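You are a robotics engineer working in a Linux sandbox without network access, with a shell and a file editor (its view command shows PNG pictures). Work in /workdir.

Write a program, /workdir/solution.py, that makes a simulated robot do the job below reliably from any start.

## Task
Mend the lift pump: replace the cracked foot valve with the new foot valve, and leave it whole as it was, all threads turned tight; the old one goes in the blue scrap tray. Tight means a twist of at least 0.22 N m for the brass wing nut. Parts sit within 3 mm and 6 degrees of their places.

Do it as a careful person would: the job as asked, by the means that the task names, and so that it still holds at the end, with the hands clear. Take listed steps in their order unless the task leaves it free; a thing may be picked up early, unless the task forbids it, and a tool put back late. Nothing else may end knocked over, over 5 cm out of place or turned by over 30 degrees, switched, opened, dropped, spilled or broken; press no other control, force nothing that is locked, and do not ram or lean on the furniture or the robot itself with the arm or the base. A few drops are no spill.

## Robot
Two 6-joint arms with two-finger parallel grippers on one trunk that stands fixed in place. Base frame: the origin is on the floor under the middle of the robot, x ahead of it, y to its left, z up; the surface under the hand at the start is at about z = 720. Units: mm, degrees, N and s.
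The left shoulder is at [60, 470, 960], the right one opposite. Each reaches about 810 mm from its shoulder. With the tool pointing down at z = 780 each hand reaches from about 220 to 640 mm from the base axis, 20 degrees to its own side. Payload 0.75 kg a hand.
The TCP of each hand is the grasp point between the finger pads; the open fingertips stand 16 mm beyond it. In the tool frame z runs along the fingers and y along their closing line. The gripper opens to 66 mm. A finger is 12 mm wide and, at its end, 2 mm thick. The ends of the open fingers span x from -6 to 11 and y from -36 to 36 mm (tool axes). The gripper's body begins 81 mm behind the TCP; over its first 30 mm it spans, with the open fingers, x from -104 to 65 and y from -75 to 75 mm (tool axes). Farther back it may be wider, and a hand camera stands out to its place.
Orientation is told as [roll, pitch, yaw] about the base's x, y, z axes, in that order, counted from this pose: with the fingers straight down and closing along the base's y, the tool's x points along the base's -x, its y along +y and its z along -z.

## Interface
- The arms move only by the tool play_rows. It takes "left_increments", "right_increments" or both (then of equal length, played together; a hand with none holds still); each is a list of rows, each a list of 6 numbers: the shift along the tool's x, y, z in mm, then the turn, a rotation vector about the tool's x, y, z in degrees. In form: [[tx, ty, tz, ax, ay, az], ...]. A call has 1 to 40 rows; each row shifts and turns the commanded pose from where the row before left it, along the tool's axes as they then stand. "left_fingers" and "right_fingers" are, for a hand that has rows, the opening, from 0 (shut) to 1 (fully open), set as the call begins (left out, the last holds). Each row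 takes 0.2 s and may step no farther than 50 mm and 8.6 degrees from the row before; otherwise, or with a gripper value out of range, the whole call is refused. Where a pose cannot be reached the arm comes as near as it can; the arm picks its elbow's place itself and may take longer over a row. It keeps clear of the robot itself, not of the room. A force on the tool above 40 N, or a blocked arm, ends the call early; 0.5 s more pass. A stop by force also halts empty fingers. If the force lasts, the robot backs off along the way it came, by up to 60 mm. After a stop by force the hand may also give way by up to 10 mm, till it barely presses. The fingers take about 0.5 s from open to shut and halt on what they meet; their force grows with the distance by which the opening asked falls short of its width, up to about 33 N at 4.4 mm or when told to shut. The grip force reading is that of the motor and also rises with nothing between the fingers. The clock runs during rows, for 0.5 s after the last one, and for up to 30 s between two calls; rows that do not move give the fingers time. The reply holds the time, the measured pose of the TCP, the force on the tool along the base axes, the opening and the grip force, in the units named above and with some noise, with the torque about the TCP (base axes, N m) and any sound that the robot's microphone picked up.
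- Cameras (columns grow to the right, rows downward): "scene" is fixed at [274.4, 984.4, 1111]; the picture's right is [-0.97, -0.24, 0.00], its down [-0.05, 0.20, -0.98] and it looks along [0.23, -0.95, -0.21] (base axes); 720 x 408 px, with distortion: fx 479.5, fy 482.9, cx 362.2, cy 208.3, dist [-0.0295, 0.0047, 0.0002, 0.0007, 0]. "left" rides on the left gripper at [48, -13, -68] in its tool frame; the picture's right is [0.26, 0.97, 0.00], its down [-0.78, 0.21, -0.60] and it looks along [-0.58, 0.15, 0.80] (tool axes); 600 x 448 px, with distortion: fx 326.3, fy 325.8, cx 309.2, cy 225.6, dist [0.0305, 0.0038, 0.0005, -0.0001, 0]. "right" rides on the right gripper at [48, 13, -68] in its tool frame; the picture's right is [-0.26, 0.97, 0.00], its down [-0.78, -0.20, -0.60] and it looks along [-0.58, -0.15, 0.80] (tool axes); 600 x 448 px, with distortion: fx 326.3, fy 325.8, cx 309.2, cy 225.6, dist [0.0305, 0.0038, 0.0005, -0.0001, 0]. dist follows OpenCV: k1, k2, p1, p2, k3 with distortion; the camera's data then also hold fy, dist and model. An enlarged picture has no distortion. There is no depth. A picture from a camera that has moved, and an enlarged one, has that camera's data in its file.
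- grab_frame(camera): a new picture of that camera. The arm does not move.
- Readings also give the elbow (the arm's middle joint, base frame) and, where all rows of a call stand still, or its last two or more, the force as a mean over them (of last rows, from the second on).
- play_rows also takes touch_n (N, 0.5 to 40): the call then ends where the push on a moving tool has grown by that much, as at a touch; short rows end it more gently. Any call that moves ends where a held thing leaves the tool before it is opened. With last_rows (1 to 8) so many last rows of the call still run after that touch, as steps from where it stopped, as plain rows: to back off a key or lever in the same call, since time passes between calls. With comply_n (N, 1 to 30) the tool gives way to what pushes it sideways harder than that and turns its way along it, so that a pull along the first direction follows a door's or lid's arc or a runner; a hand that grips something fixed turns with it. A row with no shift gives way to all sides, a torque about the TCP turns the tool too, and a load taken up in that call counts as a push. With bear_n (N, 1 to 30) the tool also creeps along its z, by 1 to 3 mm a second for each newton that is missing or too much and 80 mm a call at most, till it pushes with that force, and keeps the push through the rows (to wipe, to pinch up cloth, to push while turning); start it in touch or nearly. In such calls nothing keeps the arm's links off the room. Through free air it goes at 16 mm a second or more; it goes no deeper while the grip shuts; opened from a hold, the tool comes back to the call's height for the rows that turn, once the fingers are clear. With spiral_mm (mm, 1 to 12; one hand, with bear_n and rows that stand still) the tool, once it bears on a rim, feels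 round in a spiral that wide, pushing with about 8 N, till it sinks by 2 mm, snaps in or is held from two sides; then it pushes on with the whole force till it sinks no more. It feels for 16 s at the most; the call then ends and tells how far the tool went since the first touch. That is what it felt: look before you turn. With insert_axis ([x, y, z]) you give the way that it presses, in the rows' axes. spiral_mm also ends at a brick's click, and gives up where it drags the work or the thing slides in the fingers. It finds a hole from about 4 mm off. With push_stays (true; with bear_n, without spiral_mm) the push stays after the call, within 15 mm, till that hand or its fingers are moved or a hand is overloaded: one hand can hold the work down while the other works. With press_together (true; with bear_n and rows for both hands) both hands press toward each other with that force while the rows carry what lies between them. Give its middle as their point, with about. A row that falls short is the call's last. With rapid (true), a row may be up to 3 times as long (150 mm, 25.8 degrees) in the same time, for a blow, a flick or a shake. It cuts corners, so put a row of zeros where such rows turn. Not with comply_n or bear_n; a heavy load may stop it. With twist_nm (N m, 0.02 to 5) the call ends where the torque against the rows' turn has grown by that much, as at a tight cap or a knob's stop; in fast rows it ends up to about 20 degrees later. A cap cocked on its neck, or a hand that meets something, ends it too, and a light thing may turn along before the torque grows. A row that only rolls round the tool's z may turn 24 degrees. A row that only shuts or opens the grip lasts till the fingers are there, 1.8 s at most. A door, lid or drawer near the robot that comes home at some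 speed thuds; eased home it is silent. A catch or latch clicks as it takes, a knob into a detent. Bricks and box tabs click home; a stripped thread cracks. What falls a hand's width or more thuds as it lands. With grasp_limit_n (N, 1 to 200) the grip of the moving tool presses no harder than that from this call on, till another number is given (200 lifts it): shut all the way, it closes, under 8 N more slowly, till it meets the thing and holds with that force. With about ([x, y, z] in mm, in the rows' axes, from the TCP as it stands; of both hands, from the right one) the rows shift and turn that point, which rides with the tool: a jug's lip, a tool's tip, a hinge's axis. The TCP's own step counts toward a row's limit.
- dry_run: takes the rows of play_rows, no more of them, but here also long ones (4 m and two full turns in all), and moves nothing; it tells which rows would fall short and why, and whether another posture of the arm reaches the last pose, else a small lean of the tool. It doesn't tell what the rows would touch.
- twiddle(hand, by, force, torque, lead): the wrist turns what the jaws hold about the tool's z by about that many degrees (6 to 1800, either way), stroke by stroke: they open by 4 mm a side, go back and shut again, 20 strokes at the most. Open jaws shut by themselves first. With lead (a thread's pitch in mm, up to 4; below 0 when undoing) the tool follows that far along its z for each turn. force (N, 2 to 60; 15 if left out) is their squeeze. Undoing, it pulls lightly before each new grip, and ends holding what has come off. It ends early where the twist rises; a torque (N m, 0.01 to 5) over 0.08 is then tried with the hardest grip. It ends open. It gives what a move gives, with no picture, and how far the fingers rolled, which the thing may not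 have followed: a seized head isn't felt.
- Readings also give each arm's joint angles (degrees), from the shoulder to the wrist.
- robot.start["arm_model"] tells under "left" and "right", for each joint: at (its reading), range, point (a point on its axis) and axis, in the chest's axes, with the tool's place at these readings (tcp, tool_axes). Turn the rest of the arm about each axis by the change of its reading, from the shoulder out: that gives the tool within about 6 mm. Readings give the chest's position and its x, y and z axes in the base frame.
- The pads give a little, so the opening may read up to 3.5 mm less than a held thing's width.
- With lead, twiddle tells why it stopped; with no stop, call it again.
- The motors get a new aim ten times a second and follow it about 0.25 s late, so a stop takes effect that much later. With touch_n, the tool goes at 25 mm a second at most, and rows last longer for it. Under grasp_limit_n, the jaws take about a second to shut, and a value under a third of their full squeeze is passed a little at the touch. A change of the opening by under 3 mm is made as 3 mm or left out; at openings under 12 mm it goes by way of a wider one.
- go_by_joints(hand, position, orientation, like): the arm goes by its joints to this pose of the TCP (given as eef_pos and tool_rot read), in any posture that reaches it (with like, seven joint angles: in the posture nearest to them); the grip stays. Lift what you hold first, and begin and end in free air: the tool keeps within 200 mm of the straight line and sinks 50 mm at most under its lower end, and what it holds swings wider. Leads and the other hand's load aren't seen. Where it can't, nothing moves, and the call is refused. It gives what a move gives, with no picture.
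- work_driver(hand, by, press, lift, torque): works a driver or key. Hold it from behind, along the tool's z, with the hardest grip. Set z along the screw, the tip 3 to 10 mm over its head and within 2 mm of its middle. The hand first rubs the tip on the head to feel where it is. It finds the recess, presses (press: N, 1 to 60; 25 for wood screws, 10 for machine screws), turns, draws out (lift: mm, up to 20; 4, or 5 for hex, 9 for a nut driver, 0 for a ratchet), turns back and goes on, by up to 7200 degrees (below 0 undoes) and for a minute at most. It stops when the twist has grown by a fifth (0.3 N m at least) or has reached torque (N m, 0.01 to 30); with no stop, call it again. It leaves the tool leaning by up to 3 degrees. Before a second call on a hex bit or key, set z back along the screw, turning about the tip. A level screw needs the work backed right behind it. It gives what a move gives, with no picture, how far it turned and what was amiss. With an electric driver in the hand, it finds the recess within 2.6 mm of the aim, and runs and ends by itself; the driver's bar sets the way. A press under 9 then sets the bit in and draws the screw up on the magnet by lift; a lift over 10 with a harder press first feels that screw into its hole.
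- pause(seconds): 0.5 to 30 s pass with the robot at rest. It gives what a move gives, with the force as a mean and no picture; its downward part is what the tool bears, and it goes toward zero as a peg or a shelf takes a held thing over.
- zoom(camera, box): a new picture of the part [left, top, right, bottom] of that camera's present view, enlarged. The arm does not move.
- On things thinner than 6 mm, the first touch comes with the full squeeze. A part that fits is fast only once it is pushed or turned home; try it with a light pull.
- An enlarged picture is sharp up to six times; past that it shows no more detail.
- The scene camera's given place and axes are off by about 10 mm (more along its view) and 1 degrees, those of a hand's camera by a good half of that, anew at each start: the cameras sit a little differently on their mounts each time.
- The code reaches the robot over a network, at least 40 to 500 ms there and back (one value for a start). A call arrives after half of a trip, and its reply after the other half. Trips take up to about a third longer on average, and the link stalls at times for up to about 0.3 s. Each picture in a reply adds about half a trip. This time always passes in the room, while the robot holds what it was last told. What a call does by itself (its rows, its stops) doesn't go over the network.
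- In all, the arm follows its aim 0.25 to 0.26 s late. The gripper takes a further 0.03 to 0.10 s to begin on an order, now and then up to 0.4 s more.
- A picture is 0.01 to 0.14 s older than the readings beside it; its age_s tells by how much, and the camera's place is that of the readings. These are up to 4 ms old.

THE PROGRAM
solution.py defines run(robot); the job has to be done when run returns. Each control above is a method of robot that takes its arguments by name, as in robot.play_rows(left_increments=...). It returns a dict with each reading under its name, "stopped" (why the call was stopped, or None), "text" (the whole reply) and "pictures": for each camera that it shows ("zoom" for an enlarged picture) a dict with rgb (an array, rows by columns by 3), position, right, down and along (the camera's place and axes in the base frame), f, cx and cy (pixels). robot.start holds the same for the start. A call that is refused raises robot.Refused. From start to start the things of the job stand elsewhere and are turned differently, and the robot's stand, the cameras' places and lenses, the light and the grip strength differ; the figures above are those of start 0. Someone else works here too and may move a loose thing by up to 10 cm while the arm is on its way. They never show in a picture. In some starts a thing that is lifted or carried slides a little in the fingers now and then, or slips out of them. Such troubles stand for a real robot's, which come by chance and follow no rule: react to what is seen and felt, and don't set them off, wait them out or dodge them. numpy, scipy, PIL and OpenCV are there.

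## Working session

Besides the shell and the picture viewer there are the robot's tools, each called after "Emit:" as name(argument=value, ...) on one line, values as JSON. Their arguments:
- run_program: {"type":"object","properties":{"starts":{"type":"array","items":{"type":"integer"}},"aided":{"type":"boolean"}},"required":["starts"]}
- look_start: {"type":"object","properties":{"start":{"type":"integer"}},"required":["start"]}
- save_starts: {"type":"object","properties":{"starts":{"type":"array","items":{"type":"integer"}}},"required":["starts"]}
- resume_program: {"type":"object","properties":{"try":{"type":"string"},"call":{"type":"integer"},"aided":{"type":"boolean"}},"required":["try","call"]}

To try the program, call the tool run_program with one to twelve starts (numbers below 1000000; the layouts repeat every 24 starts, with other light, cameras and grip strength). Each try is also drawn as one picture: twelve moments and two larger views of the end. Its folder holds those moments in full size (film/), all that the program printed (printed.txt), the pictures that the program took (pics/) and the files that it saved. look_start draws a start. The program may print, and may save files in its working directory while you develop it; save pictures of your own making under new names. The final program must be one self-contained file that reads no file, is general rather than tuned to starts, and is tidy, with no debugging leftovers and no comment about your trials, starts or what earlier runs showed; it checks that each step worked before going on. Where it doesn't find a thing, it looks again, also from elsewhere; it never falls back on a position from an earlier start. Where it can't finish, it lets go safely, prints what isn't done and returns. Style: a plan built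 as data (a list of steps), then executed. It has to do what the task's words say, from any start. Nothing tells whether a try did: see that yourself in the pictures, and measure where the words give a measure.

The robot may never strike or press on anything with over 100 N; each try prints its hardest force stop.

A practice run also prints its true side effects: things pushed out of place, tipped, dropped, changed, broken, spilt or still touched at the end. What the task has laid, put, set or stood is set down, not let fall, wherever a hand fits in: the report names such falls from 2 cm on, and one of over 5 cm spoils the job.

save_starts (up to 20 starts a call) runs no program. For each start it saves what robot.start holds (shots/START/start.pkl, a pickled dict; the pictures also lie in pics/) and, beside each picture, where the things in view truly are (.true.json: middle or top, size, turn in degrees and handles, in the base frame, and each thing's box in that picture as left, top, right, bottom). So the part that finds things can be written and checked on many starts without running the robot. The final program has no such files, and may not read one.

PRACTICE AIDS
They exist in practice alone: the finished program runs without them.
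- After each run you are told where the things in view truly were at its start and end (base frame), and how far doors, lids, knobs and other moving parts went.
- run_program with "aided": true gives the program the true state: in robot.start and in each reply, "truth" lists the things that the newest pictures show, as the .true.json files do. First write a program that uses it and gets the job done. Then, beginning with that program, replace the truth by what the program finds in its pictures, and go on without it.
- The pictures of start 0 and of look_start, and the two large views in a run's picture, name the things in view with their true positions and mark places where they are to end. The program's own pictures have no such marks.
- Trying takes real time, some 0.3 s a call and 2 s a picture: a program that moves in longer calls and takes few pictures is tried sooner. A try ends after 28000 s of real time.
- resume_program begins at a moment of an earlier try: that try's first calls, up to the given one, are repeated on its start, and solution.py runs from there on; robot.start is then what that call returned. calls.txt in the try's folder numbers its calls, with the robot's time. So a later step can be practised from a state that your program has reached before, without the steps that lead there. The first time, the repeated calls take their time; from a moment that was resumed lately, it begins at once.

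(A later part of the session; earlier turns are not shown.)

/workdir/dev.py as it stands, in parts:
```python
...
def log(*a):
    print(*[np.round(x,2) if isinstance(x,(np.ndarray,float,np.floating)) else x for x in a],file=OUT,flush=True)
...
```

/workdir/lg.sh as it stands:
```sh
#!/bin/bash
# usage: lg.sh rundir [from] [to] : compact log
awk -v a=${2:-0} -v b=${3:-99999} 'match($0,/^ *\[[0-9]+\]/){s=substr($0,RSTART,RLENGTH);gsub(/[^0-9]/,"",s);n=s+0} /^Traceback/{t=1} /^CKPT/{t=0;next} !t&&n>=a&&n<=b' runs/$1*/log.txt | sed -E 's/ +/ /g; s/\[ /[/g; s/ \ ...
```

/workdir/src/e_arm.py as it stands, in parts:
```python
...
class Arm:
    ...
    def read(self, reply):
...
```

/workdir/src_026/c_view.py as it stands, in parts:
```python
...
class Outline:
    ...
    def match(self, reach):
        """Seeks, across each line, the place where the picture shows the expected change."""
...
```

```bash
cd /workdir && cat > fl.py <<'EOF'
import sys,re
for d in sys.argv[1:]:
    print('==',d);last=None
    L=open(f'runs/{d}/log.txt').read().split('\n');on=False
    for i,l in enumerate(L):
        l=re.sub(r' +',' ',l).replace('[ ','[').replace(' ]',']')
        if l.startswith('=====') and 'drop' in l: on=True;print(l)
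        if not on: continue
        if l.startswith(('TROUBLE','STOOD')): print(l[:90])
        m=re.match(r'\[(\d+)\] t=\d+ (\S+) tips (\[.*?\]) yaw (\S+) q6 \S+ lean (\S+).* w (\S+)',l)
        if m and (re.search('^grip<(make_handy|shut_on)|^feel<set_down',m[2])): print('  ',m[1],m[2][:18],m[3],'yaw',m[4],'lean',m[5],'w',m[6])
        if 'LOOK spot' in l and i+2<len(L) and 'tilt' in L[i+1] and 'truth' not in L[i+1]:
            e=re.search(r'\[(.*?)\] tilt (\d+)',L[i+1]);tr=[re.sub(r' +',' ',x) for x in L[i+2:i+4] if 'truth' in x]
            key=(round(int(e[2])/15),tr[0][-8:] if tr else '')
            if key!=last: print('     see',l.split()[0],re.sub(r' +',' ',e[1]),'tilt',e[2],'|',tr[0][-60:] if tr else '',re.search(r'\{.*?\)',l)[0])
            last=key
EOF
python fl.py 029_start16 029_start17 029_start19
```

```text
== 029_start16
===== 5 drop knob -142 -14 21 43 real 230
     see [62]  -57.65 -179.2 0. -19.16 tilt 0 | uth red pump knob [ -57. -178.] z [ 0. 37.] yaw -20.0 tilt 0 {'knob': (88, 70)
   68 grip<shut_on<reach [-54.33 -181.46 18.13] yaw -45 lean 0.0 w 33.9
TROUBLE 5 Slip('dev drop')
     see [77] -174.24 -29.96 11.31 -98.  tilt 77 | uth red pump knob [-175. -48.] z [-13. 46.] yaw 68.0 tilt 74 {'knob': (80, 77)
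   87 grip<make_handy<pa [-176.81 -52.36 8.53] yaw -95 lean 26.9 w 33.9
   92 feel<set_down<lay_ [11.14 256.46 21.53] yaw -20 lean 48.7 w 33.9
     see [96]  5.65 261.54 -0. -20.36 tilt 0 |  truth red pump knob [ 5. 260.] z [ 0. 37.] yaw 113.0 tilt 0 {'knob': (53, 47)
STOOD knob
===== 6 drop knob -169 75 41 -36 real 351
   104 grip<shut_on<reach [-0.19 259.76 16.61] yaw -142 lean 0.3 w 34.3
TROUBLE 6 Slip('dev drop')
     see [113] -134.95 127.58 36.93 -7.45 tilt 180 | h red pump knob [-134. 127.] z [ 0. 37.] yaw -102.0 tilt 180 {'knob': (62, 57)
   122 grip<make_handy<pa [-132.16 130.66 10.93] yaw 59 lean 1.8 w 34.3
   126 feel<set_down<lay_ [2.11 267.64 19.55] yaw 80 lean 48.3 w 34.3
   138 grip<make_handy<pa [9.98 273.45 4.59] yaw 5 lean 4.8 w 33.5
   142 feel<set_down<lay_ [2.09 253.41 8.65] yaw 100 lean 42.1 w 33.5
     see [146]  4.36 244.95 36.92 -0.01 tilt 178 | truth red pump knob [ 3. 260.] z [-6. 49.] yaw 21.0 tilt 133 {'knob': (81, 69)
   156 grip<make_handy<pa [10.7 245.02 5.51] yaw 6 lean 6.4 w 33.5
   160 feel<set_down<lay_ [4.01 254.77 8.45] yaw 100 lean 42.2 w 33.5
     see [164]  5.84 245.25 36.94 1.57 tilt 177 | ruth red pump knob [ 7. 244.] z [ 0. 37.] yaw 120.0 tilt 180 {'knob': (82, 70)
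   171 grip<make_handy<pa [13. 245.82 5.02] yaw 5 lean 6.1 w 33.5
   175 feel<set_down<lay_ [2.39 253.54 8.38] yaw 100 lean 42.5 w 33.5
TROUBLE 6 Refused('row 1 steps farther than a row can; nothing moved')
== 029_start17
===== 5 drop knob -128 -68 33 38 real 242
     see [58] -137.47 118.64 0. 7.73 tilt 0 |  truth red pump knob [-136. 118.] z [ 0. 37.] yaw 9.0 tilt 0 {'knob': (93, 86)
   63 grip<shut_on<reach [-137.05 121.98 18.22] yaw 67 lean 0.2 w 34.4
TROUBLE 5 Slip('dev drop')
     see [72] -118.14 -98.1 11.31 43.08 tilt 73 | ruth red pump knob [-105. -85.] z [-12. 44.] yaw 6.0 tilt 72 {'knob': (72, 64)
   81 grip<make_handy<pa [-104.92 -82.28 8.5] yaw -137 lean 0.9 w 34.0
   85 feel<set_down<lay_ [-168.25 144.38 18.57] yaw -139 lean 48.6 w 34.0
     see [89] -178.9 135.4 0. 0.53 tilt 0 | ruth red pump knob [-177. 132.] z [ 0. 37.] yaw -26.0 tilt 0 {'knob': (80, 80)
STOOD knob
===== 6 drop knob -151 -14 35 -45 real 360
   99 grip<shut_on<reach [-176.14 131.51 17.79] yaw -30 lean 0.1 w 34.4
TROUBLE 6 Slip('dev drop')
     see [111] -159.34 -5.53 17.89 -80.29 tilt 90 | ruth red pump knob [-151. -31.] z [18. 78.] yaw 61.0 tilt 44 {'knob': (27, 23)
     see [117] -140. -83.41 36.39 1.11 tilt 179 | ruth red pump knob [-151. -31.] z [18. 78.] yaw 61.0 tilt 44 {'knob': (85, 66)
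   124 grip<make_handy<pa [-134.08 -82.12 3.88] yaw -175 lean 42.7 w 33.7
   129 feel<set_down<lay_ [-181.88 122.96 14.89] yaw -119 lean 48.7 w 33.7
     see [133] -194.19 111.2 11.54 65.68 tilt 71 | th red pump knob [-178. 139.] z [-4. 40.] yaw -149.0 tilt 95 {'knob': (57, 46)
     see [135] -171.85 151.6 18.25 -121.35 tilt 92 | th red pump knob [-178. 139.] z [-4. 40.] yaw -149.0 tilt 95 {'knob': (99, 87)
   144 grip<make_handy<pa [-179.79 137.39 8.03] yaw -121 lean 47.4 w 34.0
   149 feel<set_down<lay_ [-172.29 131.63 22.71] yaw -60 lean 49.4 w 34.0
     see [153] -152.15 130.59 11.52 167.66 tilt 71 | truth red pump knob [-175. 141.] z [ 0. 37.] yaw 21.0 tilt 0 {'knob': (54, 43)
     see [155] -176.82 140.96 0.37 0.81 tilt 0 | truth red pump knob [-175. 141.] z [ 0. 37.] yaw 21.0 tilt 0 {'knob': (89, 80)
TROUBLE 6 Trouble('the knob does not lie as it seemed to')
STOOD knob
===== 7 drop knob -169 -49 34 -48 real 652
   167 grip<shut_on<reach [-174.49 139.72 17.62] yaw -13 lean 0.1 w 34.4
TROUBLE 7 Slip('dev drop')
     see [183] -187.2 98.93 11.32 -12.25 tilt 74 | ruth red pump knob [-169. 95.] z [-7. 40.] yaw 169.0 tilt 74 {'knob': (48, 48)
   193 grip<make_handy<pa [-165.05 93.43 9.89] yaw -12 lean 4.8 w 34.4
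   197 feel<set_down<lay_ [-184.01 132.39 22.96] yaw -60 lean 47.0 w 34.4
     see [201] -192.09 146.73 -0. -60.3  tilt 0 | ruth red pump knob [-191. 148.] z [ 0. 37.] yaw 122.0 tilt 0 {'knob': (45, 45)
STOOD knob
===== 8 drop knob -128 -93 33 -43 real 785
   210 grip<shut_on<reach [-197.5 146.47 18.09] yaw -152 lean 0.2 w 34.4
TROUBLE 8 Trouble('the arm did not get to where it was sent')
TROUBLE 8 Trouble('the arm did not get to where it was sent')
TROUBLE 8 Refused('row 1 steps farther than a row can; nothing moved')
== 029_start19
===== 5 drop knob -149 85 25 39 real 206
     see [53] -58.31 177.7 0. 28.69 tilt 0 |  truth red pump knob [-58. 176.] z [ 0. 37.] yaw 31.0 tilt 0 {'knob': (80, 76)
   59 grip<shut_on<reach [-55.98 176.25 17.49] yaw -15 lean 0.1 w 34.0
TROUBLE 5 Slip('dev drop')
     see [70]  -53.23 177.74 11.42 -144.67 tilt 73 | ruth red pump knob [-67. 166.] z [-12. 44.] yaw 69.0 tilt 72 {'knob': (28, 28)
   79 grip<make_handy<pa [-68.84 169.38 12.4] yaw 35 lean 35.0 w 34.2
   83 feel<set_down<lay_ [-75.61 220.62 15.34] yaw -179 lean 36.8 w 34.2
     see [87] -76.52 220.15 0. 0.35 tilt 0 | ruth red pump knob [-75. 218.] z [ 0. 37.] yaw -113.0 tilt 0 {'knob': (78, 78)
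STOOD knob
===== 6 drop knob -134 56 33 -39 real 336
   97 grip<shut_on<reach [-74. 223.2 17.82] yaw 30 lean 0.1 w 34.4
TROUBLE 6 Slip('dev drop')
     see [108] -165.3 110.83 36.94 -1.51 tilt 179 | uth red pump knob [-164. 110.] z [ 0. 37.] yaw 57.0 tilt 180 {'knob': (48, 43)
   116 grip<make_handy<pa [-164.13 111.22 3.64] yaw -7 lean 6.0 w 33.6
   120 feel<set_down<lay_ [-88.87 224.37 14.67] yaw 140 lean 48.1 w 33.6
   131 grip<make_handy<pa [-95.69 229.14 3.5] yaw -2 lean 36.5 w 33.6
   135 feel<set_down<lay_ [-85.84 208.69 13.64] yaw -120 lean 47.9 w 33.4
     see [139]  -74.45 239.66 21.58 -117.54 tilt 98 | truth red pump knob [-81. 223.] z [-5. 42.] yaw 63.0 tilt 95 {'knob': (64, 52)
   147 grip<make_handy<pa [-82.31 220.82 8.53] yaw -118 lean 44.3 w 34.2
   152 feel<set_down<lay_ [-71.61 211.46 22.18] yaw -40 lean 48.9 w 34.2
     see [156] -78.43 217.31 -0. -40.54 tilt 0 | truth red pump knob [-77. 216.] z [ 0. 37.] yaw 126.0 tilt 0 {'knob': (61, 48)
STOOD knob
===== 7 drop knob -124 86 30 43 real 580
   165 grip<shut_on<reach [-81.4 214.33 17.47] yaw -128 lean 0.2 w 34.4
TROUBLE 7 Slip('dev drop')
STOOD knob
===== 8 drop knob -134 24 30 -41 real 630
   188 grip<shut_on<reach [-120.87 84.23 18.04] yaw -91 lean 0.0 w 34.4
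TROUBLE 8 Slip('dev drop')
     see [200] -112.99 108.84 11.41 103.62 tilt 73 | th red pump knob [-116. 127.] z [-12. 44.] yaw 111.0 tilt 72 {'knob': (32, 32)
   210 grip<make_handy<pa [-118.63 133.53 8.47] yaw 104 lean 22.6 w 34.4
   214 feel<set_down<lay_ [-72.48 215.47 21.8] yaw -40 lean 48.7 w 34.2
     see [218] -79.22 221.64 -0. -1.61 tilt 0 | truth red pump knob [-78. 220.] z [ 0. 37.] yaw -18.0 tilt 0 {'knob': (60, 52)
STOOD knob
===== 9 drop knob -138 84 19 45 real 789
   231 grip<shut_on<reach [-62.42 232.91 66.98] yaw 19 lean 10.9 w 0.0
TROUBLE 9 Trouble('the fingers missed the knob')
TROUBLE 9 Trouble('the arm did not get to where it was sent')
TROUBLE 9 Trouble('the arm did not get to where it was sent')
TROUBLE 9 Trouble('the arm did not get to where it was sent')
TROUBLE 9 Trouble('the arm did not get to where it was sent')
TROUBLE 9 Trouble('the arm did not get to where it was sent')
```

```bash
cd /workdir && python fl.py 029_start20 029_start21 029_start4 029_start5
```

```text
== 029_start20
===== 6 drop left nut -110 -53 68 -24 real 482
     see [157]  -55.91 -180.81 0. 25.49 tilt 0 | uth brass wing nut [ -55. -180.] z [ 0. 25.] yaw 26.0 tilt 0 {'left nut': (93, 73)
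   163 grip<shut_on<reach [-53.87 -181.96 5.56] yaw 116 lean 0.3 w 17.8
TROUBLE 6 Slip('dev drop')
     see [172] -95.4 -59.62 14.76 -2.23 tilt 122 | truth brass wing nut [-86. -61.] z [-7. 25.] yaw 1.0 tilt 90 {'left nut': (63, 42)
     see [173] -98.92 -60.41 8.8 -0.64 tilt 91 | truth brass wing nut [-86. -61.] z [-7. 25.] yaw 1.0 tilt 90 {'left nut': (65, 48)
   180 grip<make_handy<pa [-82.75 -63.64 1.03] yaw -178 lean 11.8 w 40.7
TROUBLE 6 Slip('a part slipped out of the fingers')
     see [186] -88.19 -63.39 14.68 -0.42 tilt 120 | th brass wing nut [-77. -63.] z [-6. 23.] yaw 179.0 tilt 120 {'left nut': (81, 40)
   196 grip<make_handy<pa [-86.45 -71.58 7.98] yaw -91 lean 15.7 w 26.3
TROUBLE 6 Trouble('the arm did not get to where it was sent')
   203 feel<set_down<lay_ [5.41 293.26 22.47] yaw -79 lean 49.9 w 27.4
     see [219] -92.89 -52.78 9.46 -1.82 tilt 90 | uth brass wing nut [-80. -53.] z [-7. 25.] yaw 176.0 tilt 90 {'left nut': (38, 26)
   229 grip<make_handy<pa [-71.35 -57.23 6.3] yaw -4 lean 34.2 w 41.8
   234 feel<set_down<lay_ [2.93 302.76 7.09] yaw 80 lean 46.8 w 41.6
TROUBLE 6 Trouble('the arm did not get to where it was sent')
TROUBLE 6 Refused('row 12 steps farther than a row can; nothing moved')
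== 029_start21
===== 6 drop left nut -110 67 168 -5 real 568
     see [178] -34.67 171.15 0. 65.75 tilt 0 | truth brass wing nut [-34. 170.] z [ 0. 25.] yaw 65.0 tilt 0 {'left nut': (81, 68)
   183 grip<shut_on<reach [-34.99 170.45 3.71] yaw 155 lean 0.1 w 17.8
TROUBLE 6 Slip('dev drop')
     see [192]  -86.73 137.58 9.46 -132.77 tilt 90 | th brass wing nut [-95. 129.] z [-7. 25.] yaw -128.0 tilt 90 {'left nut': (38, 32)
   205 grip<make_handy<pa [-92.79 128.51 7.2] yaw 50 lean 42.0 w 41.6
TROUBLE 6 Slip('a part slipped out of the fingers')
     see [214] -59.21 223.45 0. 53.73 tilt 0 | truth brass wing nut [-59. 222.] z [ 0. 25.] yaw 54.0 tilt 0 {'left nut': (80, 61)
STOOD left nut
===== 7 drop left nut -3 112 190 0 real 690
   222 grip<shut_on<reach [-59.5 223.42 3.97] yaw -36 lean 0.1 w 17.8
TROUBLE 7 Slip('dev drop')
     see [233]  -26.94 309.42 9.44 -142.28 tilt 90 | th brass wing nut [-36. 301.] z [-7. 25.] yaw -141.0 tilt 90 {'left nut': (48, 43)
   243 grip<make_handy<pa [-31.27 303.86 7.83] yaw 39 lean 41.6 w 41.6
TROUBLE 7 Slip('a part slipped out of the fingers')
     see [252] -58.73 222.96 0. 54.23 tilt 0 | truth brass wing nut [-58. 221.] z [ 0. 25.] yaw 54.0 tilt 0 {'left nut': (89, 66)
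STOOD left nut
===== 8 drop left nut -150 40 84 -19 real 837
   261 grip<shut_on<reach [-57.76 222.57 5.26] yaw -36 lean 0.2 w 17.8
TROUBLE 8 Slip('dev drop')
     see [270] -109.3 -17.69 14.76 -16.66 tilt 120 | th brass wing nut [-98. -21.] z [-6. 23.] yaw -17.0 tilt 120 {'left nut': (32, 32)
   279 grip<make_handy<pa [-85.54 -23.09 7.37] yaw -15 lean 44.8 w 42.6
   283 feel<set_down<lay_ [-46.81 231.97 8.25] yaw 60 lean 48.7 w 42.6
TROUBLE 8 Trouble('the arm did not get to where it was sent')
TROUBLE 8 Refused('row 1 steps farther than a row can; nothing moved')
== 029_start4
===== 6 drop left nut -110 106 101 18 real 526
     see [170] -34.6 175.14 0. 65.97 tilt 0 | truth brass wing nut [-34. 174.] z [ 0. 25.] yaw 65.0 tilt 0 {'left nut': (84, 62)
   175 grip<shut_on<reach [-36.07 175.32 4.05] yaw 156 lean 0.3 w 17.9
TROUBLE 6 Slip('dev drop')
     see [184] -112.7 156.6 14.7 161.59 tilt 122 | h brass wing nut [-122. 159.] z [-6. 23.] yaw -18.0 tilt 120 {'left nut': (56, 46)
   194 grip<make_handy<pa [-116.39 162.29 2.67] yaw 71 lean 1.3 w 12.9
   199 feel<set_down<lay_ [-171.12 -143.79 15.48] yaw -21 lean 48.5 w 12.9
     see [205] -156.57 -124.41 0. 135.79 tilt 0 | th brass wing nut [-155. -125.] z [ 0. 25.] yaw 136.0 tilt 0 {'left nut': (36, 33)
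STOOD left nut
===== 7 drop left nut -8 105 190 0 real 712
   215 grip<shut_on<reach [-156.66 -124.36 4.08] yaw 46 lean 0.2 w 17.9
TROUBLE 7 Slip('dev drop')
     see [224] -14.49 212.99 9.45 142.27 tilt 90 | uth brass wing nut [-24. 220.] z [-7. 25.] yaw 142.0 tilt 90 {'left nut': (36, 33)
   235 grip<make_handy<pa [-18.16 222.61 7.6] yaw -38 lean 41.5 w 0.0
     see [241]  -0.99 194.13 0. 3.86 tilt 0 | uth brass wing nut [ -3. 195.] z [-11. 40.] yaw 23.0 tilt 44 {'left nut': (33, 18)
STOOD left nut
===== 8 drop left nut -150 -26 167 26 real 844
     see [245]  -3.5 197.33 24.99 10.79 tilt 180 | uth brass wing nut [ -3. 195.] z [-11. 40.] yaw 23.0 tilt 44 {'left nut': (43, 28)
TROUBLE 8 Trouble('the left nut does not lie as it seemed to')
     see [251]  -6.68 201.76 14.54 -10.93 tilt 125 | uth brass wing nut [ -3. 195.] z [-11. 40.] yaw 23.0 tilt 44 {'left nut': (70, 43)
     see [259]  1.71 201.51 0. 90.01 tilt 0 | uth brass wing nut [ -3. 195.] z [-11. 40.] yaw 23.0 tilt 44 {'left nut': (27, 15)
TROUBLE 8 Trouble('the left nut does not lie as it seemed to')
     see [271]  -3.7 206.04 9.46 -48.29 tilt 90 | uth brass wing nut [ -3. 195.] z [-11. 40.] yaw 23.0 tilt 44 {'left nut': (26, 19)
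TROUBLE 8 Trouble('the left nut does not lie as it seemed to')
     see [277]  1.8 202.55 14.75 -149.19 tilt 123 | uth brass wing nut [ -3. 195.] z [-11. 40.] yaw 23.0 tilt 44 {'left nut': (68, 33)
     see [279]  -7.46 201.94 9.67 -4.62 tilt 91 | uth brass wing nut [ -3. 195.] z [-11. 40.] yaw 23.0 tilt 44 {'left nut': (74, 37)
     see [283]  -7.85 202.15 14.75 -12.5  tilt 122 | uth brass wing nut [ -3. 195.] z [-11. 40.] yaw 23.0 tilt 44 {'left nut': (32, 18)
     see [293]  -0.21 204.8 9.48 -139.05 tilt 91 | uth brass wing nut [ -3. 195.] z [-11. 40.] yaw 23.0 tilt 44 {'left nut': (86, 44)
TROUBLE 8 Trouble('the hand could not be lined up with the left nut')
     see [305]  -3.31 195.99 24.98 15.26 tilt 180 | uth brass wing nut [ -3. 195.] z [-11. 40.] yaw 23.0 tilt 44 {'left nut': (44, 28)
     see [307]  -7.75 200.51 14.61 -1.33 tilt 123 | uth brass wing nut [ -3. 195.] z [-11. 40.] yaw 23.0 tilt 44 {'left nut': (74, 38)
     see [331]  9.25 196.1 9.45 -171.43 tilt 90 | uth brass wing nut [ -3. 195.] z [-11. 40.] yaw 23.0 tilt 44 {'left nut': (43, 22)
     see [333]  -7.19 201.68 14.65 -11.22 tilt 122 | uth brass wing nut [ -3. 195.] z [-11. 40.] yaw 23.0 tilt 44 {'left nut': (63, 38)
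TROUBLE 8 Trouble('the hand could not be lined up with the left nut')
TROUBLE 8 Trouble('the hand could not be lined up with the left nut')
== 029_start5
===== 6 drop left nut -110 73 102 -5 real 502
     see [166] -35.7 170.51 0. 75.27 tilt 0 | truth brass wing nut [-35. 169.] z [ 0. 25.] yaw 75.0 tilt 0 {'left nut': (85, 66)
   171 grip<shut_on<reach [-32.24 170.44 5.65] yaw 164 lean 0.3 w 17.9
TROUBLE 6 Slip('dev drop')
     see [180] -76.42 104.43 9.43 108.01 tilt 90 | uth brass wing nut [-78. 116.] z [-7. 25.] yaw -72.0 tilt 90 {'left nut': (53, 44)
   191 grip<make_handy<pa [-81.1 119.25 3.3] yaw 107 lean 36.3 w 41.7
TROUBLE 6 Slip('a part slipped out of the fingers')
     see [201] -68.93 204.76 0. 136.67 tilt 0 | ruth brass wing nut [-70. 200.] z [ 0. 25.] yaw -42.0 tilt 0 {'left nut': (45, 42)
STOOD left nut
===== 7 drop left nut -57 130 190 0 real 653
   212 grip<shut_on<reach [-70.58 203.82 5.16] yaw 48 lean 0.1 w 17.9
TROUBLE 7 Slip('dev drop')
   230 grip<make_handy<pa [-58.95 128.52 4.22] yaw 90 lean 0.2 w 16.8
   234 feel<set_down<lay_ [-60.67 223.43 3.68] yaw 101 lean 0.2 w 16.8
STOOD left nut
===== 8 drop left nut -150 69 103 0 real 792
   245 grip<shut_on<reach [-60.59 221.06 4.65] yaw 80 lean 0.2 w 17.9
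TROUBLE 8 Slip('dev drop')
     see [254] -135.11 149.78 14.75 48.29 tilt 121 |  brass wing nut [-127. 157.] z [-6. 23.] yaw -132.0 tilt 120 {'left nut': (37, 36)
   264 grip<make_handy<pa [-127.32 152.78 7.38] yaw -132 lean 40.4 w 42.5
   268 feel<set_down<lay_ [-54.47 221.2 12.99] yaw -140 lean 43.5 w 42.5
   283 grip<make_handy<pa [-33.25 230.79 3.2] yaw 18 lean 13.0 w 42.5
   287 feel<set_down<lay_ [-44.44 228.89 18.52] yaw 61 lean 48.9 w 42.5
TROUBLE 8 Trouble('the arm did not get to where it was sent')
TROUBLE 8 Refused('row 1 steps farther than a row can; nothing moved')
```

```bash
cd /workdir && grep -n "left the tool" runs/029_start4/log.txt runs/029_start55/log.txt | cut -c1-110; W=200 ./lg.sh 029_start4 24 40; grep -n "TROUBLE\|=====" runs/029_start55/log.txt runs/029_start31/log.txt | cut -c1-130
```

```text
runs/029_start4/log.txt:52:   [29] play_rows: stopped in row 8 (left hand): the held thing left the tool; the 
runs/029_start55/log.txt:249:   [170] play_rows: stopped in row 7 (right hand): the held thing left the tool; 
runs/029_start55/log.txt:846:   [418] play_rows: stops so far: 1, the hardest at 40 N | stopped in row 6 (righ
[24] t=56 settle<adjust<close_in tips [-0.69 1.32 219.79] yaw 105 q6 126 lean 0.4 lag [-0.37 -0.24 0.97 -0.37 -0.55 0.19] F [-1 0 3] Tz -0.07 w 60.1
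[25] t=58 settle<adjust<close_in tips [-0.63 2.16 218.28] yaw 105 q6 126 lean 0.1 lag [-0.39 -0.41 1.36 -0.41 -0.79 0.48] F [1 -1 4] Tz -0.07 w 60.1
[26] LOOK sight<locate<is_still_there<close_in<reach_for [knob, head, barrel, base] cam [-0.11 -0.38 0.09 -0.06 -0.04 0.03] {knob: (95, 87), head: (84, 62), barrel: (30, 30), base: (84, 81)} 0.2s
 knob [-0.28 0.05 174.76 -0.] tilt 0 [-0. 0.01]
 truth red pump knob [0. 0.] z [174. 211.] yaw 0.0 tilt 0
[27] t=61 feel<close_in<reach_for tips [-0.97 3.91 192.64] yaw 105 q6 127 lean 0.3 lag [-0.4 -0.23 0.98 -0.12 -0.5 0.13] F [1 -1 3] Tz -0.03 w 60.1
[28] t=62 grip<shut_on<reach_for<pull_off tips [-1.02 3.89 192.34] yaw 105 q6 127 lean 0.3 lag [-0.4 -0.23 0.93 -0.12 -0.45 0.12] F [2 -1 4] Tz -0.04 w 34.3
 [29] play_rows: stopped in row 8 (left hand): the held thing left the tool; the commanded pose is now the measured one
TROUBLE 3 Slip(a part slipped out of the fingers)
[31] t=66 bear<relax<back_off<recover tips [0.39 4.52 229.57] yaw 106 q6 127 lean 1.0 lag [-0.06 -1.13 0.75 -0.26 -0.47 0.14] F [10 -4 1] Tz 0.07 w 0.0
[32] t=68 grip<back_off<recover tips [0.51 5.46 228.34] yaw 106 q6 127 lean 1.3 lag [-0.04 -0.89 0.09 -0.06 0.12 0.14] F [16 -6 2] Tz 0.02 w 60.5
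[33] t=70 move<back_off<recover tips [-0.16 6.89 268.11] yaw 106 q6 127 lean 1.8 lag [-0.06 0.33 -0.26 0.01 -0.11 0.04] F [-13 5 -4] Tz 0.04 w 60.5
[34] LOOK sight<locate<recover<run [knob, head, barrel, base] cam [0.26 0.12 -0.14 -0.03 0.07 0.06] {knob: (61, 55), head: (58, 45), barrel: (26, 26), base: (105, 104)} 0.2s
 knob [-0.03 0.11 176.21 -0.] tilt 0 [0.01 -0.01]
 truth red pump knob [0. 0.] z [174. 211.] yaw 2.0 tilt 0
[35] t=72 move<travel<close_in tips [-0.74 3.75 249.65] yaw 105 q6 126 lean 0.8 lag [-0.06 -1.01 0.8 0.04 -0.48 0.08] F [15 -7 3] Tz 0.06 w 60.5
[36] LOOK sight<locate<is_still_there<close_in<reach_for [knob, head, barrel, base] cam [0.04 -0.06 0.02 0.02 -0.03 0.01] {knob: (67, 66), head: (70, 54), barrel: (34, 34), base: (87, 86)} 0.2s
 knob [-0.05 -0.01 175.95 -0.] tilt 0 [0.01 -0.02]
 truth red pump knob [0. 0.] z [174. 211.] yaw 2.0 tilt 0
[37] t=75 settle<adjust<close_in tips [-0.79 4.77 218.48] yaw 105 q6 127 lean 0.6 lag [-0.35 0.62 -0.05 0.08 0.21 0.26] F [2 -1 3] Tz -0.11 w 60.5
[38] t=78 settle<adjust<close_in tips [-0.66 2.34 220.15] yaw 105 q6 126 lean 0.1 lag [-0.4 0.38 0.78 -0. -0.51 0.51] F [0 1 3] Tz -0.1 w 60.5
[39] t=81 settle<adjust<close_in tips [-1. 3.2 216.95] yaw 105 q6 126 lean 0.2 lag [-0.37 0.65 0.04 0.01 0.14 0.38] F [-4 0 1] Tz -0.08 w 60.5
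[40] LOOK sight<locate<is_still_there<close_in<reach_for [knob, head, barrel, base] cam [0.09 -0.27 -0.07 -0.04 -0.05 -0.] {knob: (81, 76), head: (82, 53), barrel: (32, 32), base: (86, 83)} 0.2s
 knob [-0.08 -0.16 175.1 -0.] tilt 0 [0.02 -0.02]
 truth red pump knob [0. 0.] z [174. 211.] yaw 2.0 tilt 0
runs/029_start55/log.txt:3:===== 0 measure the pump real 8
runs/029_start55/log.txt:23:===== 1 find the new valve real 51
runs/029_start55/log.txt:29:===== 2 find the tray real 58
runs/029_start55/log.txt:36:===== 3 pull the knob off real 74
runs/029_start55/log.txt:68:===== 4 push the plunger down real 144
runs/029_start55/log.txt:96:===== 5 unscrew the left wing nut real 239
runs/029_start55/log.txt:250:TROUBLE 5 Slip('a part slipped out of the fingers')
runs/029_start55/log.txt:277:TROUBLE 5 Trouble('the arm was stopped: stopped in row 5 (right hand): the force on the tool passed i
runs/029_start55/log.txt:471:===== 6 unscrew the right wing nut real 799
runs/029_start55/log.txt:694:===== 7 lift off the barrel with its head and plunger real 1035
runs/029_start55/log.txt:750:===== 8 lay the cracked valve in the tray real 1096
runs/029_start55/log.txt:820:===== 9 seat the new valve real 1147
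runs/029_start55/log.txt:847:TROUBLE 9 Slip('a part slipped out of the fingers')
runs/029_start55/log.txt:947:===== 10 put the barrel back with its head and plunger real 1225
runs/029_start55/log.txt:1036:===== 11 start the left wing nut real 1314
runs/029_start55/log.txt:1091:===== 12 run the left wing nut down real 1378
runs/029_start55/log.txt:1267:TROUBLE 12 Trouble('the fingers missed the left nut')
runs/029_start55/log.txt:1498:===== 13 start the right wing nut real 1737
runs/029_start55/log.txt:1565:===== 14 screw the right wing nut tight real 1808
runs/029_start55/log.txt:1748:===== 15 screw the left wing nut tight real 1992
runs/029_start55/log.txt:1863:===== 16 try the right wing nut again real 2110
runs/029_start55/log.txt:1894:===== 17 put the knob on the plunger real 2141
runs/029_start55/log.txt:1945:===== 18 press the knob home real 2189
runs/029_start55/log.txt:1962:===== 19 see that the cracked valve lies in the tray real 2198
runs/029_start55/log.txt:1975:===== 20 look the pump over real 2205
runs/029_start31/log.txt:3:===== 0 measure the pump real 8
runs/029_start31/log.txt:23:===== 1 find the new valve real 52
runs/029_start31/log.txt:29:===== 2 find the tray real 58
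runs/029_start31/log.txt:36:===== 3 pull the knob off real 68
runs/029_start31/log.txt:68:===== 4 push the plunger down real 136
runs/029_start31/log.txt:93:===== 5 unscrew the left wing nut real 224
runs/029_start31/log.txt:363:TROUBLE 5 Slip('a part slipped out of the fingers')
runs/029_start31/log.txt:459:TROUBLE 5 Trouble('the left nut does not lie as it seemed to')
runs/029_start31/log.txt:488:===== 6 unscrew the right wing nut real 918
runs/029_start31/log.txt:622:===== 7 lift off the barrel with its head and plunger real 1127
runs/029_start31/log.txt:664:===== 8 lay the cracked valve in the tray real 1184
runs/029_start31/log.txt:710:===== 9 seat the new valve real 1230
runs/029_start31/log.txt:757:===== 10 put the barrel back with its head and plunger real 1279
runs/029_start31/log.txt:842:TROUBLE 10 Trouble('the barrel and its head are not down')
runs/029_start31/log.txt:927:TROUBLE 10 Trouble('the barrel and its head are not down')
runs/029_start31/log.txt:1019:TROUBLE 10 Trouble('the barrel and its head are not down')
runs/029_start31/log.txt:1120:TROUBLE 10 Trouble('the barrel and its head are not down')
runs/029_start31/log.txt:1208:TROUBLE 10 Trouble('the barrel and its head are not down')
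runs/029_start31/log.txt:1294:TROUBLE 10 Trouble('the barrel and its head are not down')
```

```bash
cd /workdir && sed -n 622,800p runs/029_start31/log.txt | grep -A2 "LOOK" | grep -v "^--" | grep "LOOK\|barrel \[\|truth pump barrel" | sed -E 's/ +/ /g; s/\[ /[/g; s/cam \[[^]]*\]//' | cut -c1-190; echo; sed -n 836,885p runs/029_start55/log.txt | grep -v "^  File\|^    [a-z~]" | sed -E 's/ +/ /g; s/\[ /[/g; s/cam \[[^]]*\]//; s/lag \[[^]]*\]//' | grep -v "stops so far: 1, the hardest at 40 N$" | cut -c1-190
```

```text
[408] LOOK sight<locate<is_still_there<close_in<reach_for ['barrel', 'base']  {'barrel': (61, 59), 'plunger': (31, 30), 'head': (189, 178), 'base': (115, 109)} 0.2s
 barrel [0.22 -0.35 40.11 0.39] tilt 0 [-0.44 0.1 ]
 truth pump barrel [-23.33 -0.71] z [40. 140.] yaw 0.0 tilt 0
[411] LOOK sight<locate<is_still_there<close_in<reach_for ['barrel', 'base']  {'barrel': (73, 68), 'plunger': (40, 33), 'head': (206, 196), 'base': (135, 121)} 0.2s
 barrel [0.26 -0.43 40.11 0.33] tilt 0 [-0.46 0.09]
 truth pump barrel [-23.33 -0.71] z [40. 140.] yaw 0.0 tilt 0
[415] LOOK check_hold<lift_out<take_off<dev_run<run ['barrel', 'head', 'base']  {'barrel': (95, 82), 'head': (281, 227), 'plunger': (49, 27), 'base': (111, 109)} 0.3s
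 barrel [-1.59 -2.1 70.16 0.65] tilt 1 [-0.28 0.44] hold [9.88 0.01 100.76] [-5.5 0.05]
[418] LOOK check_hold<set_down<park<take_off<dev_run ['barrel', 'head', 'base']  {'barrel': (113, 87), 'head': (272, 196), 'plunger': (53, 50), 'base': (84, 82)} 0.2s
 barrel [-178.86 -199.53 33.83 8.39] tilt 2 [-0.41 -1.87] hold [8.84 -0.78 105.82] [-4.45 0.56]
[424] LOOK spot<sight<locate<park ['barrel', 'base']  {'barrel': (87, 63), 'plunger': (30, 19), 'head': (196, 130), 'base': (114, 114)} 2.8s
 barrel [-175.53 -206.03 0. 7.55] tilt 0 [0. 0.]
 truth pump barrel [-197.28 -207.18] z [0. 100.] yaw 8.0 tilt 0
[426] LOOK spot<find<scrap_old_valve<dev_run ['tray', 'base']  {'tray': (146, 119), 'base': (228, 198)} 0.5s
[428] LOOK sight<locate<is_still_there<close_in<reach_for ['old valve', 'base']  {'old valve': (152, 130), 'base': (580, 460)} 0.1s
[432] LOOK sight<locate<is_still_there<close_in<reach_for ['old valve', 'base']  {'old valve': (131, 89), 'base': (911, 616)} 0.2s
[438] LOOK check_hold<pick_up<scrap_old_valve<dev_run<run ['old valve', 'base']  {'old valve': (165, 146), 'base': (695, 531)} 0.2s
[441] LOOK spot<sight<locate<scrap_old_valve ['tray', 'base']  {'tray': (92, 92), 'base': (183, 135)} 0.1s
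[443] LOOK check_hold<set_down<scrap_old_valve<dev_run<run ['old valve', 'base']  {'old valve': (163, 132), 'base': (118, 110)} 0.1s
[449] LOOK spot<sight<locate<scrap_old_valve ['old valve', 'base']  {'old valve': (170, 135), 'base': (134, 124)} 1.3s
[451] LOOK spot<sight<locate<is_still_there ['new valve', 'base']  {'new valve': (163, 152), 'base': (98, 89)} 0.1s
[455] LOOK spot<sight<locate<is_still_there ['new valve', 'base']  {'new valve': (173, 162), 'base': (40, 33)} 0.1s
[462] LOOK check_hold<pick_up<fit_in<seat_new_valve<dev_run ['new valve', 'base']  {'new valve': (160, 152), 'base': (71, 66)} 0.1s
[465] LOOK check_hold<line_up<fit_in<seat_new_valve<dev_run ['new valve', 'base']  {'new valve': (137, 122), 'base': (605, 443)} 0.2s
[467] LOOK check_hold<line_up<fit_in<seat_new_valve<dev_run ['new valve', 'base']  {'new valve': (148, 134), 'base': (670, 501)} 0.2s
[468] LOOK check_hold<line_up<fit_in<seat_new_valve<dev_run ['new valve', 'base']  {'new valve': (146, 131), 'base': (667, 504)} 0.2s
[469] LOOK check_hold<line_up<fit_in<seat_new_valve<dev_run ['new valve', 'base']  {'new valve': (148, 135), 'base': (664, 490)} 0.2s
[472] LOOK check_hold<insert<fit_in<seat_new_valve<dev_run ['new valve', 'base']  {'new valve': (107, 92), 'base': (760, 541)} 0.2s
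[476] LOOK sight<seat_new_valve<dev_run<run ['new valve', 'base']  {'new valve': (143, 122), 'base': (735, 549)} 0.1s
[478] LOOK spot<sight<locate<is_still_there ['barrel', 'base']  {'barrel': (75, 14), 'plunger': (33, 8), 'head': (188, 173), 'base': (134, 134)} 2.8s
 barrel [-175.04 -204.63 0. -170.53] tilt 0 [0. 0.]
 truth pump barrel [-197.28 -207.18] z [0. 100.] yaw 8.0 tilt 0
[480] LOOK spot<sight<locate<is_still_there ['barrel', 'base']  {'barrel': (57, 4), 'plunger': (30, 13), 'head': (201, 183), 'base': (133, 132)} 2.7s
 barrel [-175.11 -204.56 0. -170.55] tilt 0 [0. 0.]
 truth pump barrel [-197.28 -207.18] z [0. 100.] yaw 8.0 tilt 0
[482] LOOK spot<sight<locate<is_still_there ['barrel', 'base']  {'barrel': (63, 13), 'plunger': (37, 10), 'head': (226, 191), 'base': (118, 117)} 2.9s
 barrel [-175.12 -205.04 0. -170.46] tilt 0 [0. 0.]
 truth pump barrel [-197.28 -207.18] z [0. 100.] yaw 8.0 tilt 0
[487] LOOK check_hold<pick_up<seat_barrel<dev_run<run ['barrel', 'head', 'base']  {'barrel': (71, 28), 'head': (283, 227), 'plunger': (60, 51), 'base': (78, 77)} 0.2s
 barrel [-175.89 -205.4 29.36 -168.47] tilt 1 [0.33 0.62] hold [2.52 0.4 100.96] [-0.14 -0.18]
[489] LOOK check_hold<seat_barrel<dev_run<run ['barrel', 'head', 'base']  {'barrel': (62, 26), 'head': (285, 198), 'plunger': (61, 19), 'base': (262, 194)} 0.3s
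 barrel [-98.86 -0. 80.6 4.12] tilt 0 [0.07 -0.14] hold [2.38 0.34 101.01] [-0.01 -0.13]
[491] LOOK check_hold<line_up<thread_head<seat_barrel<dev_run ['barrel', 'head', 'base']  {'barrel': (30, 2), 'head': (278, 203), 'plunger': (64, 30), 'base': (63, 48)} 0.3s
 barrel [-0.86 4.13 78.69 5.18] tilt 3 [0.08 -2.99] hold [2.13 0.27 101.16] [0.12 -0.05]

[413] t=846 feel<close_in<reach_for tips [-181.03 -18.22 11.47] yaw 123 q6 32 lean 5.7  F [-2 -4 3] Tz -0.06 w 32.7
[414] t=847 feel<touch_up<close_in tips [-181.6 -15.47 13. ] yaw 124 q6 33 lean 6.2  F [-9 -10 3] Tz -0.07 w 32.7
[415] t=848 grip<shut_on<reach_for<pick_up tips [-181.68 -14.96 13.2 ] yaw 124 q6 33 lean 6.3  F [-6 -6 2] Tz 0.05 w 20.7
[416] t=850 move<pick_up<fit_in tips [-182.48 -14.22 39.4 ] yaw 124 q6 33 lean 6.3  F [6 7 -6] Tz 0.05 w 20.7
[417] LOOK check_hold<pick_up<fit_in<seat_new_valve<dev_run ['new valve']  {'new valve': (167, 160), 'base': (4, 0)} 0.1s
 new valve [-180.12 -17.69 26.95 1.83] tilt 1 [0.27 1.12] hold [5.53 -0.02 27.91] [-7.1 -0.85]
 truth new foot valve [-178.9 -16.26] z [26. 50.] yaw -96.0 tilt 0
 [418] play_rows: stops so far: 1, the hardest at 40 N | stopped in row 6 (right hand): the held thing left the tool; the commanded pose is now the measured one
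TROUBLE 9 Slip('a part slipped out of the fingers')
Traceback (most recent call last):
<run_path>.Slip: a part slipped out of the fingers

CKPT fail9_0 call 418
[420] t=854 bear<relax<back_off<recover tips [-185.97 -15.84 180.36] yaw 124 q6 32 lean 6.5  F [-9 -9 -2] Tz -0.03 w 0.0
[421] t=857 grip<back_off<recover<dev_run tips [-186.08 -16.76 180.13] yaw 124 q6 31 lean 6.3  F [-2 -2 -1] Tz -0.05 w 32.9
[422] t=858 move<back_off<recover tips [-189.29 -15.37 209.82] yaw 124 q6 31 lean 6.8  F [-1 -2 -5] Tz 0.1 w 32.9
[423] LOOK spot<sight<locate<recover ['new valve', 'base']  {'new valve': (63, 57), 'base': (85, 83)} 0.1s
 new valve [-182.18 -20.8 0. 3.26] tilt 0 [0. 0.]
 truth new foot valve [-181.02 -19.8 ] z [0. 23.] yaw -80.0 tilt 0
 truth cracked foot valve [-75.66 -303.35] z [4. 27.] yaw 15.0 tilt 0
[424] t=863 move<travel<close_in tips [-186.51 -15.97 55.25] yaw 123 q6 32 lean 6.5  F [0 0 3] Tz -0.05 w 32.9
[425] LOOK spot<sight<locate<is_still_there ['new valve']  {'new valve': (177, 167), 'base': (24, 11)} 0.1s
 new valve [-182.5 -21.39 0. 3.54] tilt 0 [0. 0.]
```

```bash
cd /workdir && f(){ sed -n $2p runs/$1/log.txt | grep -v "^  File\|^    [a-z~]\|^Traceback\|^$\|CKPT\|^<run" | sed -E 's/ +/ /g; s/\[ /[/g; s/cam \[[^]]*\]//; s/lag \[[^]]*\]//' | grep -v "stops so far: 1, the hardest at 40 N$" | cut -c1-150; }; f 029_start31 350,462 | grep -v "settle\|LOOK"; echo; f 029_start55 1250,1268
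```

```text
[241] t=487 feel<touch_up<close_in tips [2.56 51.17 164.79] yaw 47 q6 -31 lean 17.2  F [-14 -9 -2] Tz 0.07 w 33.7
[242] t=488 feel<touch_up<close_in tips [-1.12 51.75 163.55] yaw 47 q6 -31 lean 17.5  F [19 12 1] Tz -0.02 w 33.7
[243] t=489 grip<shut_on<grip_nut<unscrew tips [-1.06 51.62 163.85] yaw 47 q6 -31 lean 17.5  F [7 4 0] Tz -0.01 w 19.0
[244] t=492 roll<turn<unscrew<take_off tips [-1.95 50.15 166.81] yaw -112 q6 171 lean 17.2  F [-5 -2 -4] Tz -0.07 w 16.7
[245] t=493 bear<relax<comes_off<unscrew tips [-1.63 50.56 166.34] yaw -112 q6 171 lean 17.4  F [14 9 2] Tz -0.03 w 16.7
[246] t=494 bear<comes_off<unscrew<take_off tips [-0.56 56.6 183. ] yaw -112 q6 171 lean 19.5  F [-2 -2 -6] Tz -0.05 w 16.7
[247] t=496 feel<comes_off<unscrew tips [-2.07 50.52 193.94] yaw -112 q6 171 lean 18.6  F [-8 -5 -3] Tz 0.02 w 16.7
 truth brass wing nut [-4.24 43.84] z [176. 223.] yaw 130.0 tilt 34
 left nut [-2.5 49.65 188.96 141.83] tilt 24 [-9.84 -21.17] hold [-2.7 0.1 20.76] [-5.77 -4.35]
 truth brass wing nut [-4.24 43.84] z [176. 223.] yaw 130.0 tilt 34
 [250] play_rows: heard: thud | stopped in row 8 (right hand): the held thing left the tool; the commanded pose is now the measured one
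TROUBLE 5 Slip('a part slipped out of the fingers')
[252] t=502 bear<relax<back_off<recover tips [-27.78 -61.76 223.7 ] yaw -118 q6 165 lean 8.5  F [12 8 0] Tz -0.09 w 0.0
[253] t=504 grip<back_off<recover<dev_run tips [-28.01 -62.64 223.86] yaw -118 q6 165 lean 8.3  F [-4 -2 -2] Tz -0.01 w 34.0
[254] t=506 move<back_off<recover tips [-28.71 -64.39 261.64] yaw -119 q6 165 lean 9.4  F [0 1 -6] Tz 0.08 w 34.0
 truth brass wing nut [0. -52.33] z [152. 177.] yaw 0.0 tilt 0
[256] t=513 move<travel<watch tips [94.24 -64.11 170.56] yaw 179 q6 115 lean 0.9  F [2 1 3] Tz 0.1 w 66.0
 left nut [-226.92 -173.68 24.95 133.91] tilt 180 [0.24 0.08]
 truth brass wing nut [-227.69 -173.95] z [0. 25.] yaw -47.0 tilt 180
 left nut [-226.97 -173.64 24.95 133.64] tilt 180 [0.42 0.17]
 truth brass wing nut [-227.69 -173.95] z [0. 25.] yaw -47.0 tilt 180
[260] t=528 move<travel<close_in tips [-242.09 -149.51 45.82] yaw -46 q6 -158 lean 41.7  F [-7 -13 4] Tz 0.08 w 59.8
 left nut [-227.4 -176.11 24.85 -46.24] tilt 179 [-1.11 0.28]
 truth brass wing nut [-227.69 -173.95] z [0. 25.] yaw -47.0 tilt 180
[262] t=532 move<travel<close_in tips [-244.42 -156.03 43.49] yaw -47 q6 -159 lean 42.3  F [3 4 2] Tz 0.08 w 59.8
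 left nut [-227.61 -175.97 24.92 -45.57] tilt 179 [-0.64 0.52]
 truth brass wing nut [-227.69 -173.95] z [0. 25.] yaw -47.0 tilt 180
 left nut [-227.71 -175.84 25.09 -43.52] tilt 179 [-0.79 0.4 ]
 truth brass wing nut [-227.69 -173.95] z [0. 25.] yaw -47.0 tilt 180
[268] t=548 feel<close_in<make_handy tips [-222.74 -180.43 7.11] yaw -43 q6 -159 lean 41.7  F [5 12 -4] Tz 0.0 w 59.8
[269] t=549 feel<touch_up<close_in tips [-222.69 -180.55 7.12] yaw -43 q6 -159 lean 42.0  F [-5 -10 5] Tz 0.01 w 59.8
[270] t=550 feel<touch_up<close_in tips [-222.71 -180.51 7.11] yaw -43 q6 -159 lean 42.0  F [-5 -10 5] Tz -0.01 w 59.8
[271] t=551 grip<make_handy<park<take_off tips [-222.92 -180.94 7.04] yaw -44 q6 -159 lean 42.0  F [-3 -4 3] Tz 0.02 w 42.8
[272] t=553 move<make_handy<park tips [-221.44 -182.97 41.43] yaw -43 q6 -158 lean 42.3  F [4 11 -7] Tz -0.02 w 42.8
[274] t=564 move<travel<set_down tips [-60.33 -182.21 38.87] yaw 140 q6 34 lean 41.3  F [-5 -7 4] Tz -0.01 w 42.8
[275] t=566 move<set_down<lay_aside tips [-56.72 -182.58 12.31] yaw 140 q6 33 lean 41.3  F [-6 -6 4] Tz -0.01 w 42.8
[276] t=567 feel<set_down<lay_aside tips [-55.72 -181.99 2.37] yaw 140 q6 32 lean 41.5  F [-10 -8 12] Tz 0.06 w 42.8
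[277] t=568 bear<relax<back_off<set_down tips [-55.79 -182.09 2.4 ] yaw 140 q6 32 lean 41.6  F [3 4 -1] Tz 0.01 w 42.8
[278] t=570 grip<back_off<set_down<lay_aside tips [-55.79 -182.08 2.49] yaw 140 q6 32 lean 41.6  F [-1 -2 1] Tz 0.05 w 59.8
[279] t=572 move<back_off<set_down tips [-55.65 -184.41 42.24] yaw 139 q6 34 lean 42.0  F [7 7 -6] Tz 0.07 w 59.8
 left nut [-73.74 -171.27 9.34 -39.98] tilt 90 [43.96 -36.75]
 truth brass wing nut [-62.23 -178.19] z [-7. 25.] yaw 140.0 tilt 90
[281] t=584 move<travel<close_in tips [-46.57 -196.45 48.64] yaw 140 q6 130 lean 35.4  F [2 1 3] Tz -0.02 w 59.8
 left nut [-71.95 -171.77 9.15 -40.84] tilt 90 [43.25 -37.59]
 truth brass wing nut [-62.23 -178.19] z [-7. 25.] yaw 140.0 tilt 90
 left nut [-72.06 -171.76 9. -40.41] tilt 89 [43.51 -37.28]
 truth brass wing nut [-62.23 -178.19] z [-7. 25.] yaw 140.0 tilt 90
[287] t=604 feel<close_in<make_handy tips [-62.47 -179.41 7.01] yaw 140 q6 131 lean 34.0  F [-8 -6 12] Tz -0.18 w 58.8
[288] t=605 feel<touch_up<close_in tips [-62.47 -179.41 7.01] yaw 140 q6 131 lean 34.0  F [-8 -7 12] Tz -0.15 w 58.8
[289] t=606 feel<touch_up<close_in tips [-62.47 -179.41 7.01] yaw 140 q6 131 lean 34.0  F [-8 -6 12] Tz -0.15 w 58.8
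[290] t=608 grip<make_handy<park<take_off tips [-61.38 -175.46 6.28] yaw 139 q6 132 lean 34.3  F [0 -2 5] Tz 0.02 w 3.7
[291] t=609 move<make_handy<park tips [-62.93 -177.34 41.44] yaw 139 q6 126 lean 34.2  F [6 2 -6] Tz 0.0 w 4.1
[292] t=618 move<travel<set_down tips [-55.34 -180.51 48.15] yaw 120 q6 26 lean 36.1  F [-7 -6 2] Tz 0.07 w 3.7
[293] t=620 move<set_down<lay_aside tips [-56.8 -181.09 22.03] yaw 120 q6 25 lean 35.8  F [-6 -7 4] Tz 0.07 w 3.7
[294] t=621 feel<set_down<lay_aside tips [-54.08 -181.08 13.4 ] yaw 120 q6 25 lean 36.3  F [-7 -8 12] Tz 0.02 w 4.1
[295] t=622 bear<relax<back_off<set_down tips [-54.01 -181.01 12.86] yaw 120 q6 25 lean 36.2  F [2 3 0] Tz 0.0 w 3.7
[296] t=624 grip<back_off<set_down<lay_aside tips [-53.5 -180.92 12.98] yaw 120 q6 25 lean 36.3  F [3 3 -3] Tz -0.04 w 58.5
[297] t=626 move<back_off<set_down tips [-53.23 -182.27 52.3 ] yaw 120 q6 26 lean 36.5  F [8 8 -6] Tz 0.04 w 58.5
 left nut [-60.64 -169.13 25.01 32.49] tilt 176 [3.37 2.75]
 truth brass wing nut [-60.1 -167.58] z [0. 25.] yaw -150.0 tilt 0
[299] t=638 move<travel<close_in tips [-79.85 -181.9 45. ] yaw 32 q6 -140 lean 42.4  F [-2 -4 5] Tz -0.05 w 58.5
 left nut [-59.67 -169.09 -0.26 32.78] tilt 0 [0. 0.]
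 truth brass wing nut [-60.1 -167.58] z [0. 25.] yaw -150.0 tilt 0
TROUBLE 5 Trouble('the left nut does not lie as it seemed to')

[572] t=1167 settle<adjust<close_in tips [-0.01 51.78 179.41] yaw 140 q6 64 lean 18.2  F [18 11 2] Tz -0.12 w 34.5
[573] t=1170 settle<adjust<close_in tips [-0.39 51.69 182.73] yaw 139 q6 64 lean 18.4  F [20 12 2] Tz -0.04 w 34.5
[574] LOOK sight<locate<is_still_there<close_in<grip_nut ['left nut', 'head', 'barrel', 'base']  {'left nut': (93, 80), 'head': (122, 116), 'barrel': 
 left nut [0.09 52.01 156.38 51.07] tilt 0 [0.03 -0.07]
 truth brass wing nut [0. 52.33] z [156. 181.] yaw 51.0 tilt 0
[575] t=1173 settle<adjust<close_in tips [0.1 52.3 184.08] yaw 140 q6 64 lean 18.6  F [20 12 1] Tz -0.05 w 34.5
[576] t=1175 feel<close_in<grip_nut tips [-0.24 53.16 168.28] yaw 140 q6 64 lean 17.7  F [-11 -8 -1] Tz -0.02 w 34.5
[577] t=1176 feel<touch_up<close_in tips [-1.49 51.98 168.12] yaw 140 q6 64 lean 17.3  F [-14 -8 0] Tz -0.1 w 34.5
[578] t=1178 feel<touch_up<close_in tips [-0.03 54.72 168.45] yaw 140 q6 64 lean 18.0  F [6 4 2] Tz -0.14 w 34.5
[579] t=1179 grip<shut_on<grip_nut<run_down tips [-8.9 56.04 171.33] yaw 141 q6 64 lean 18.0  F [-6 -4 1] Tz -0.02 w 0.0
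TROUBLE 12 Trouble('the fingers missed the left nut')
```

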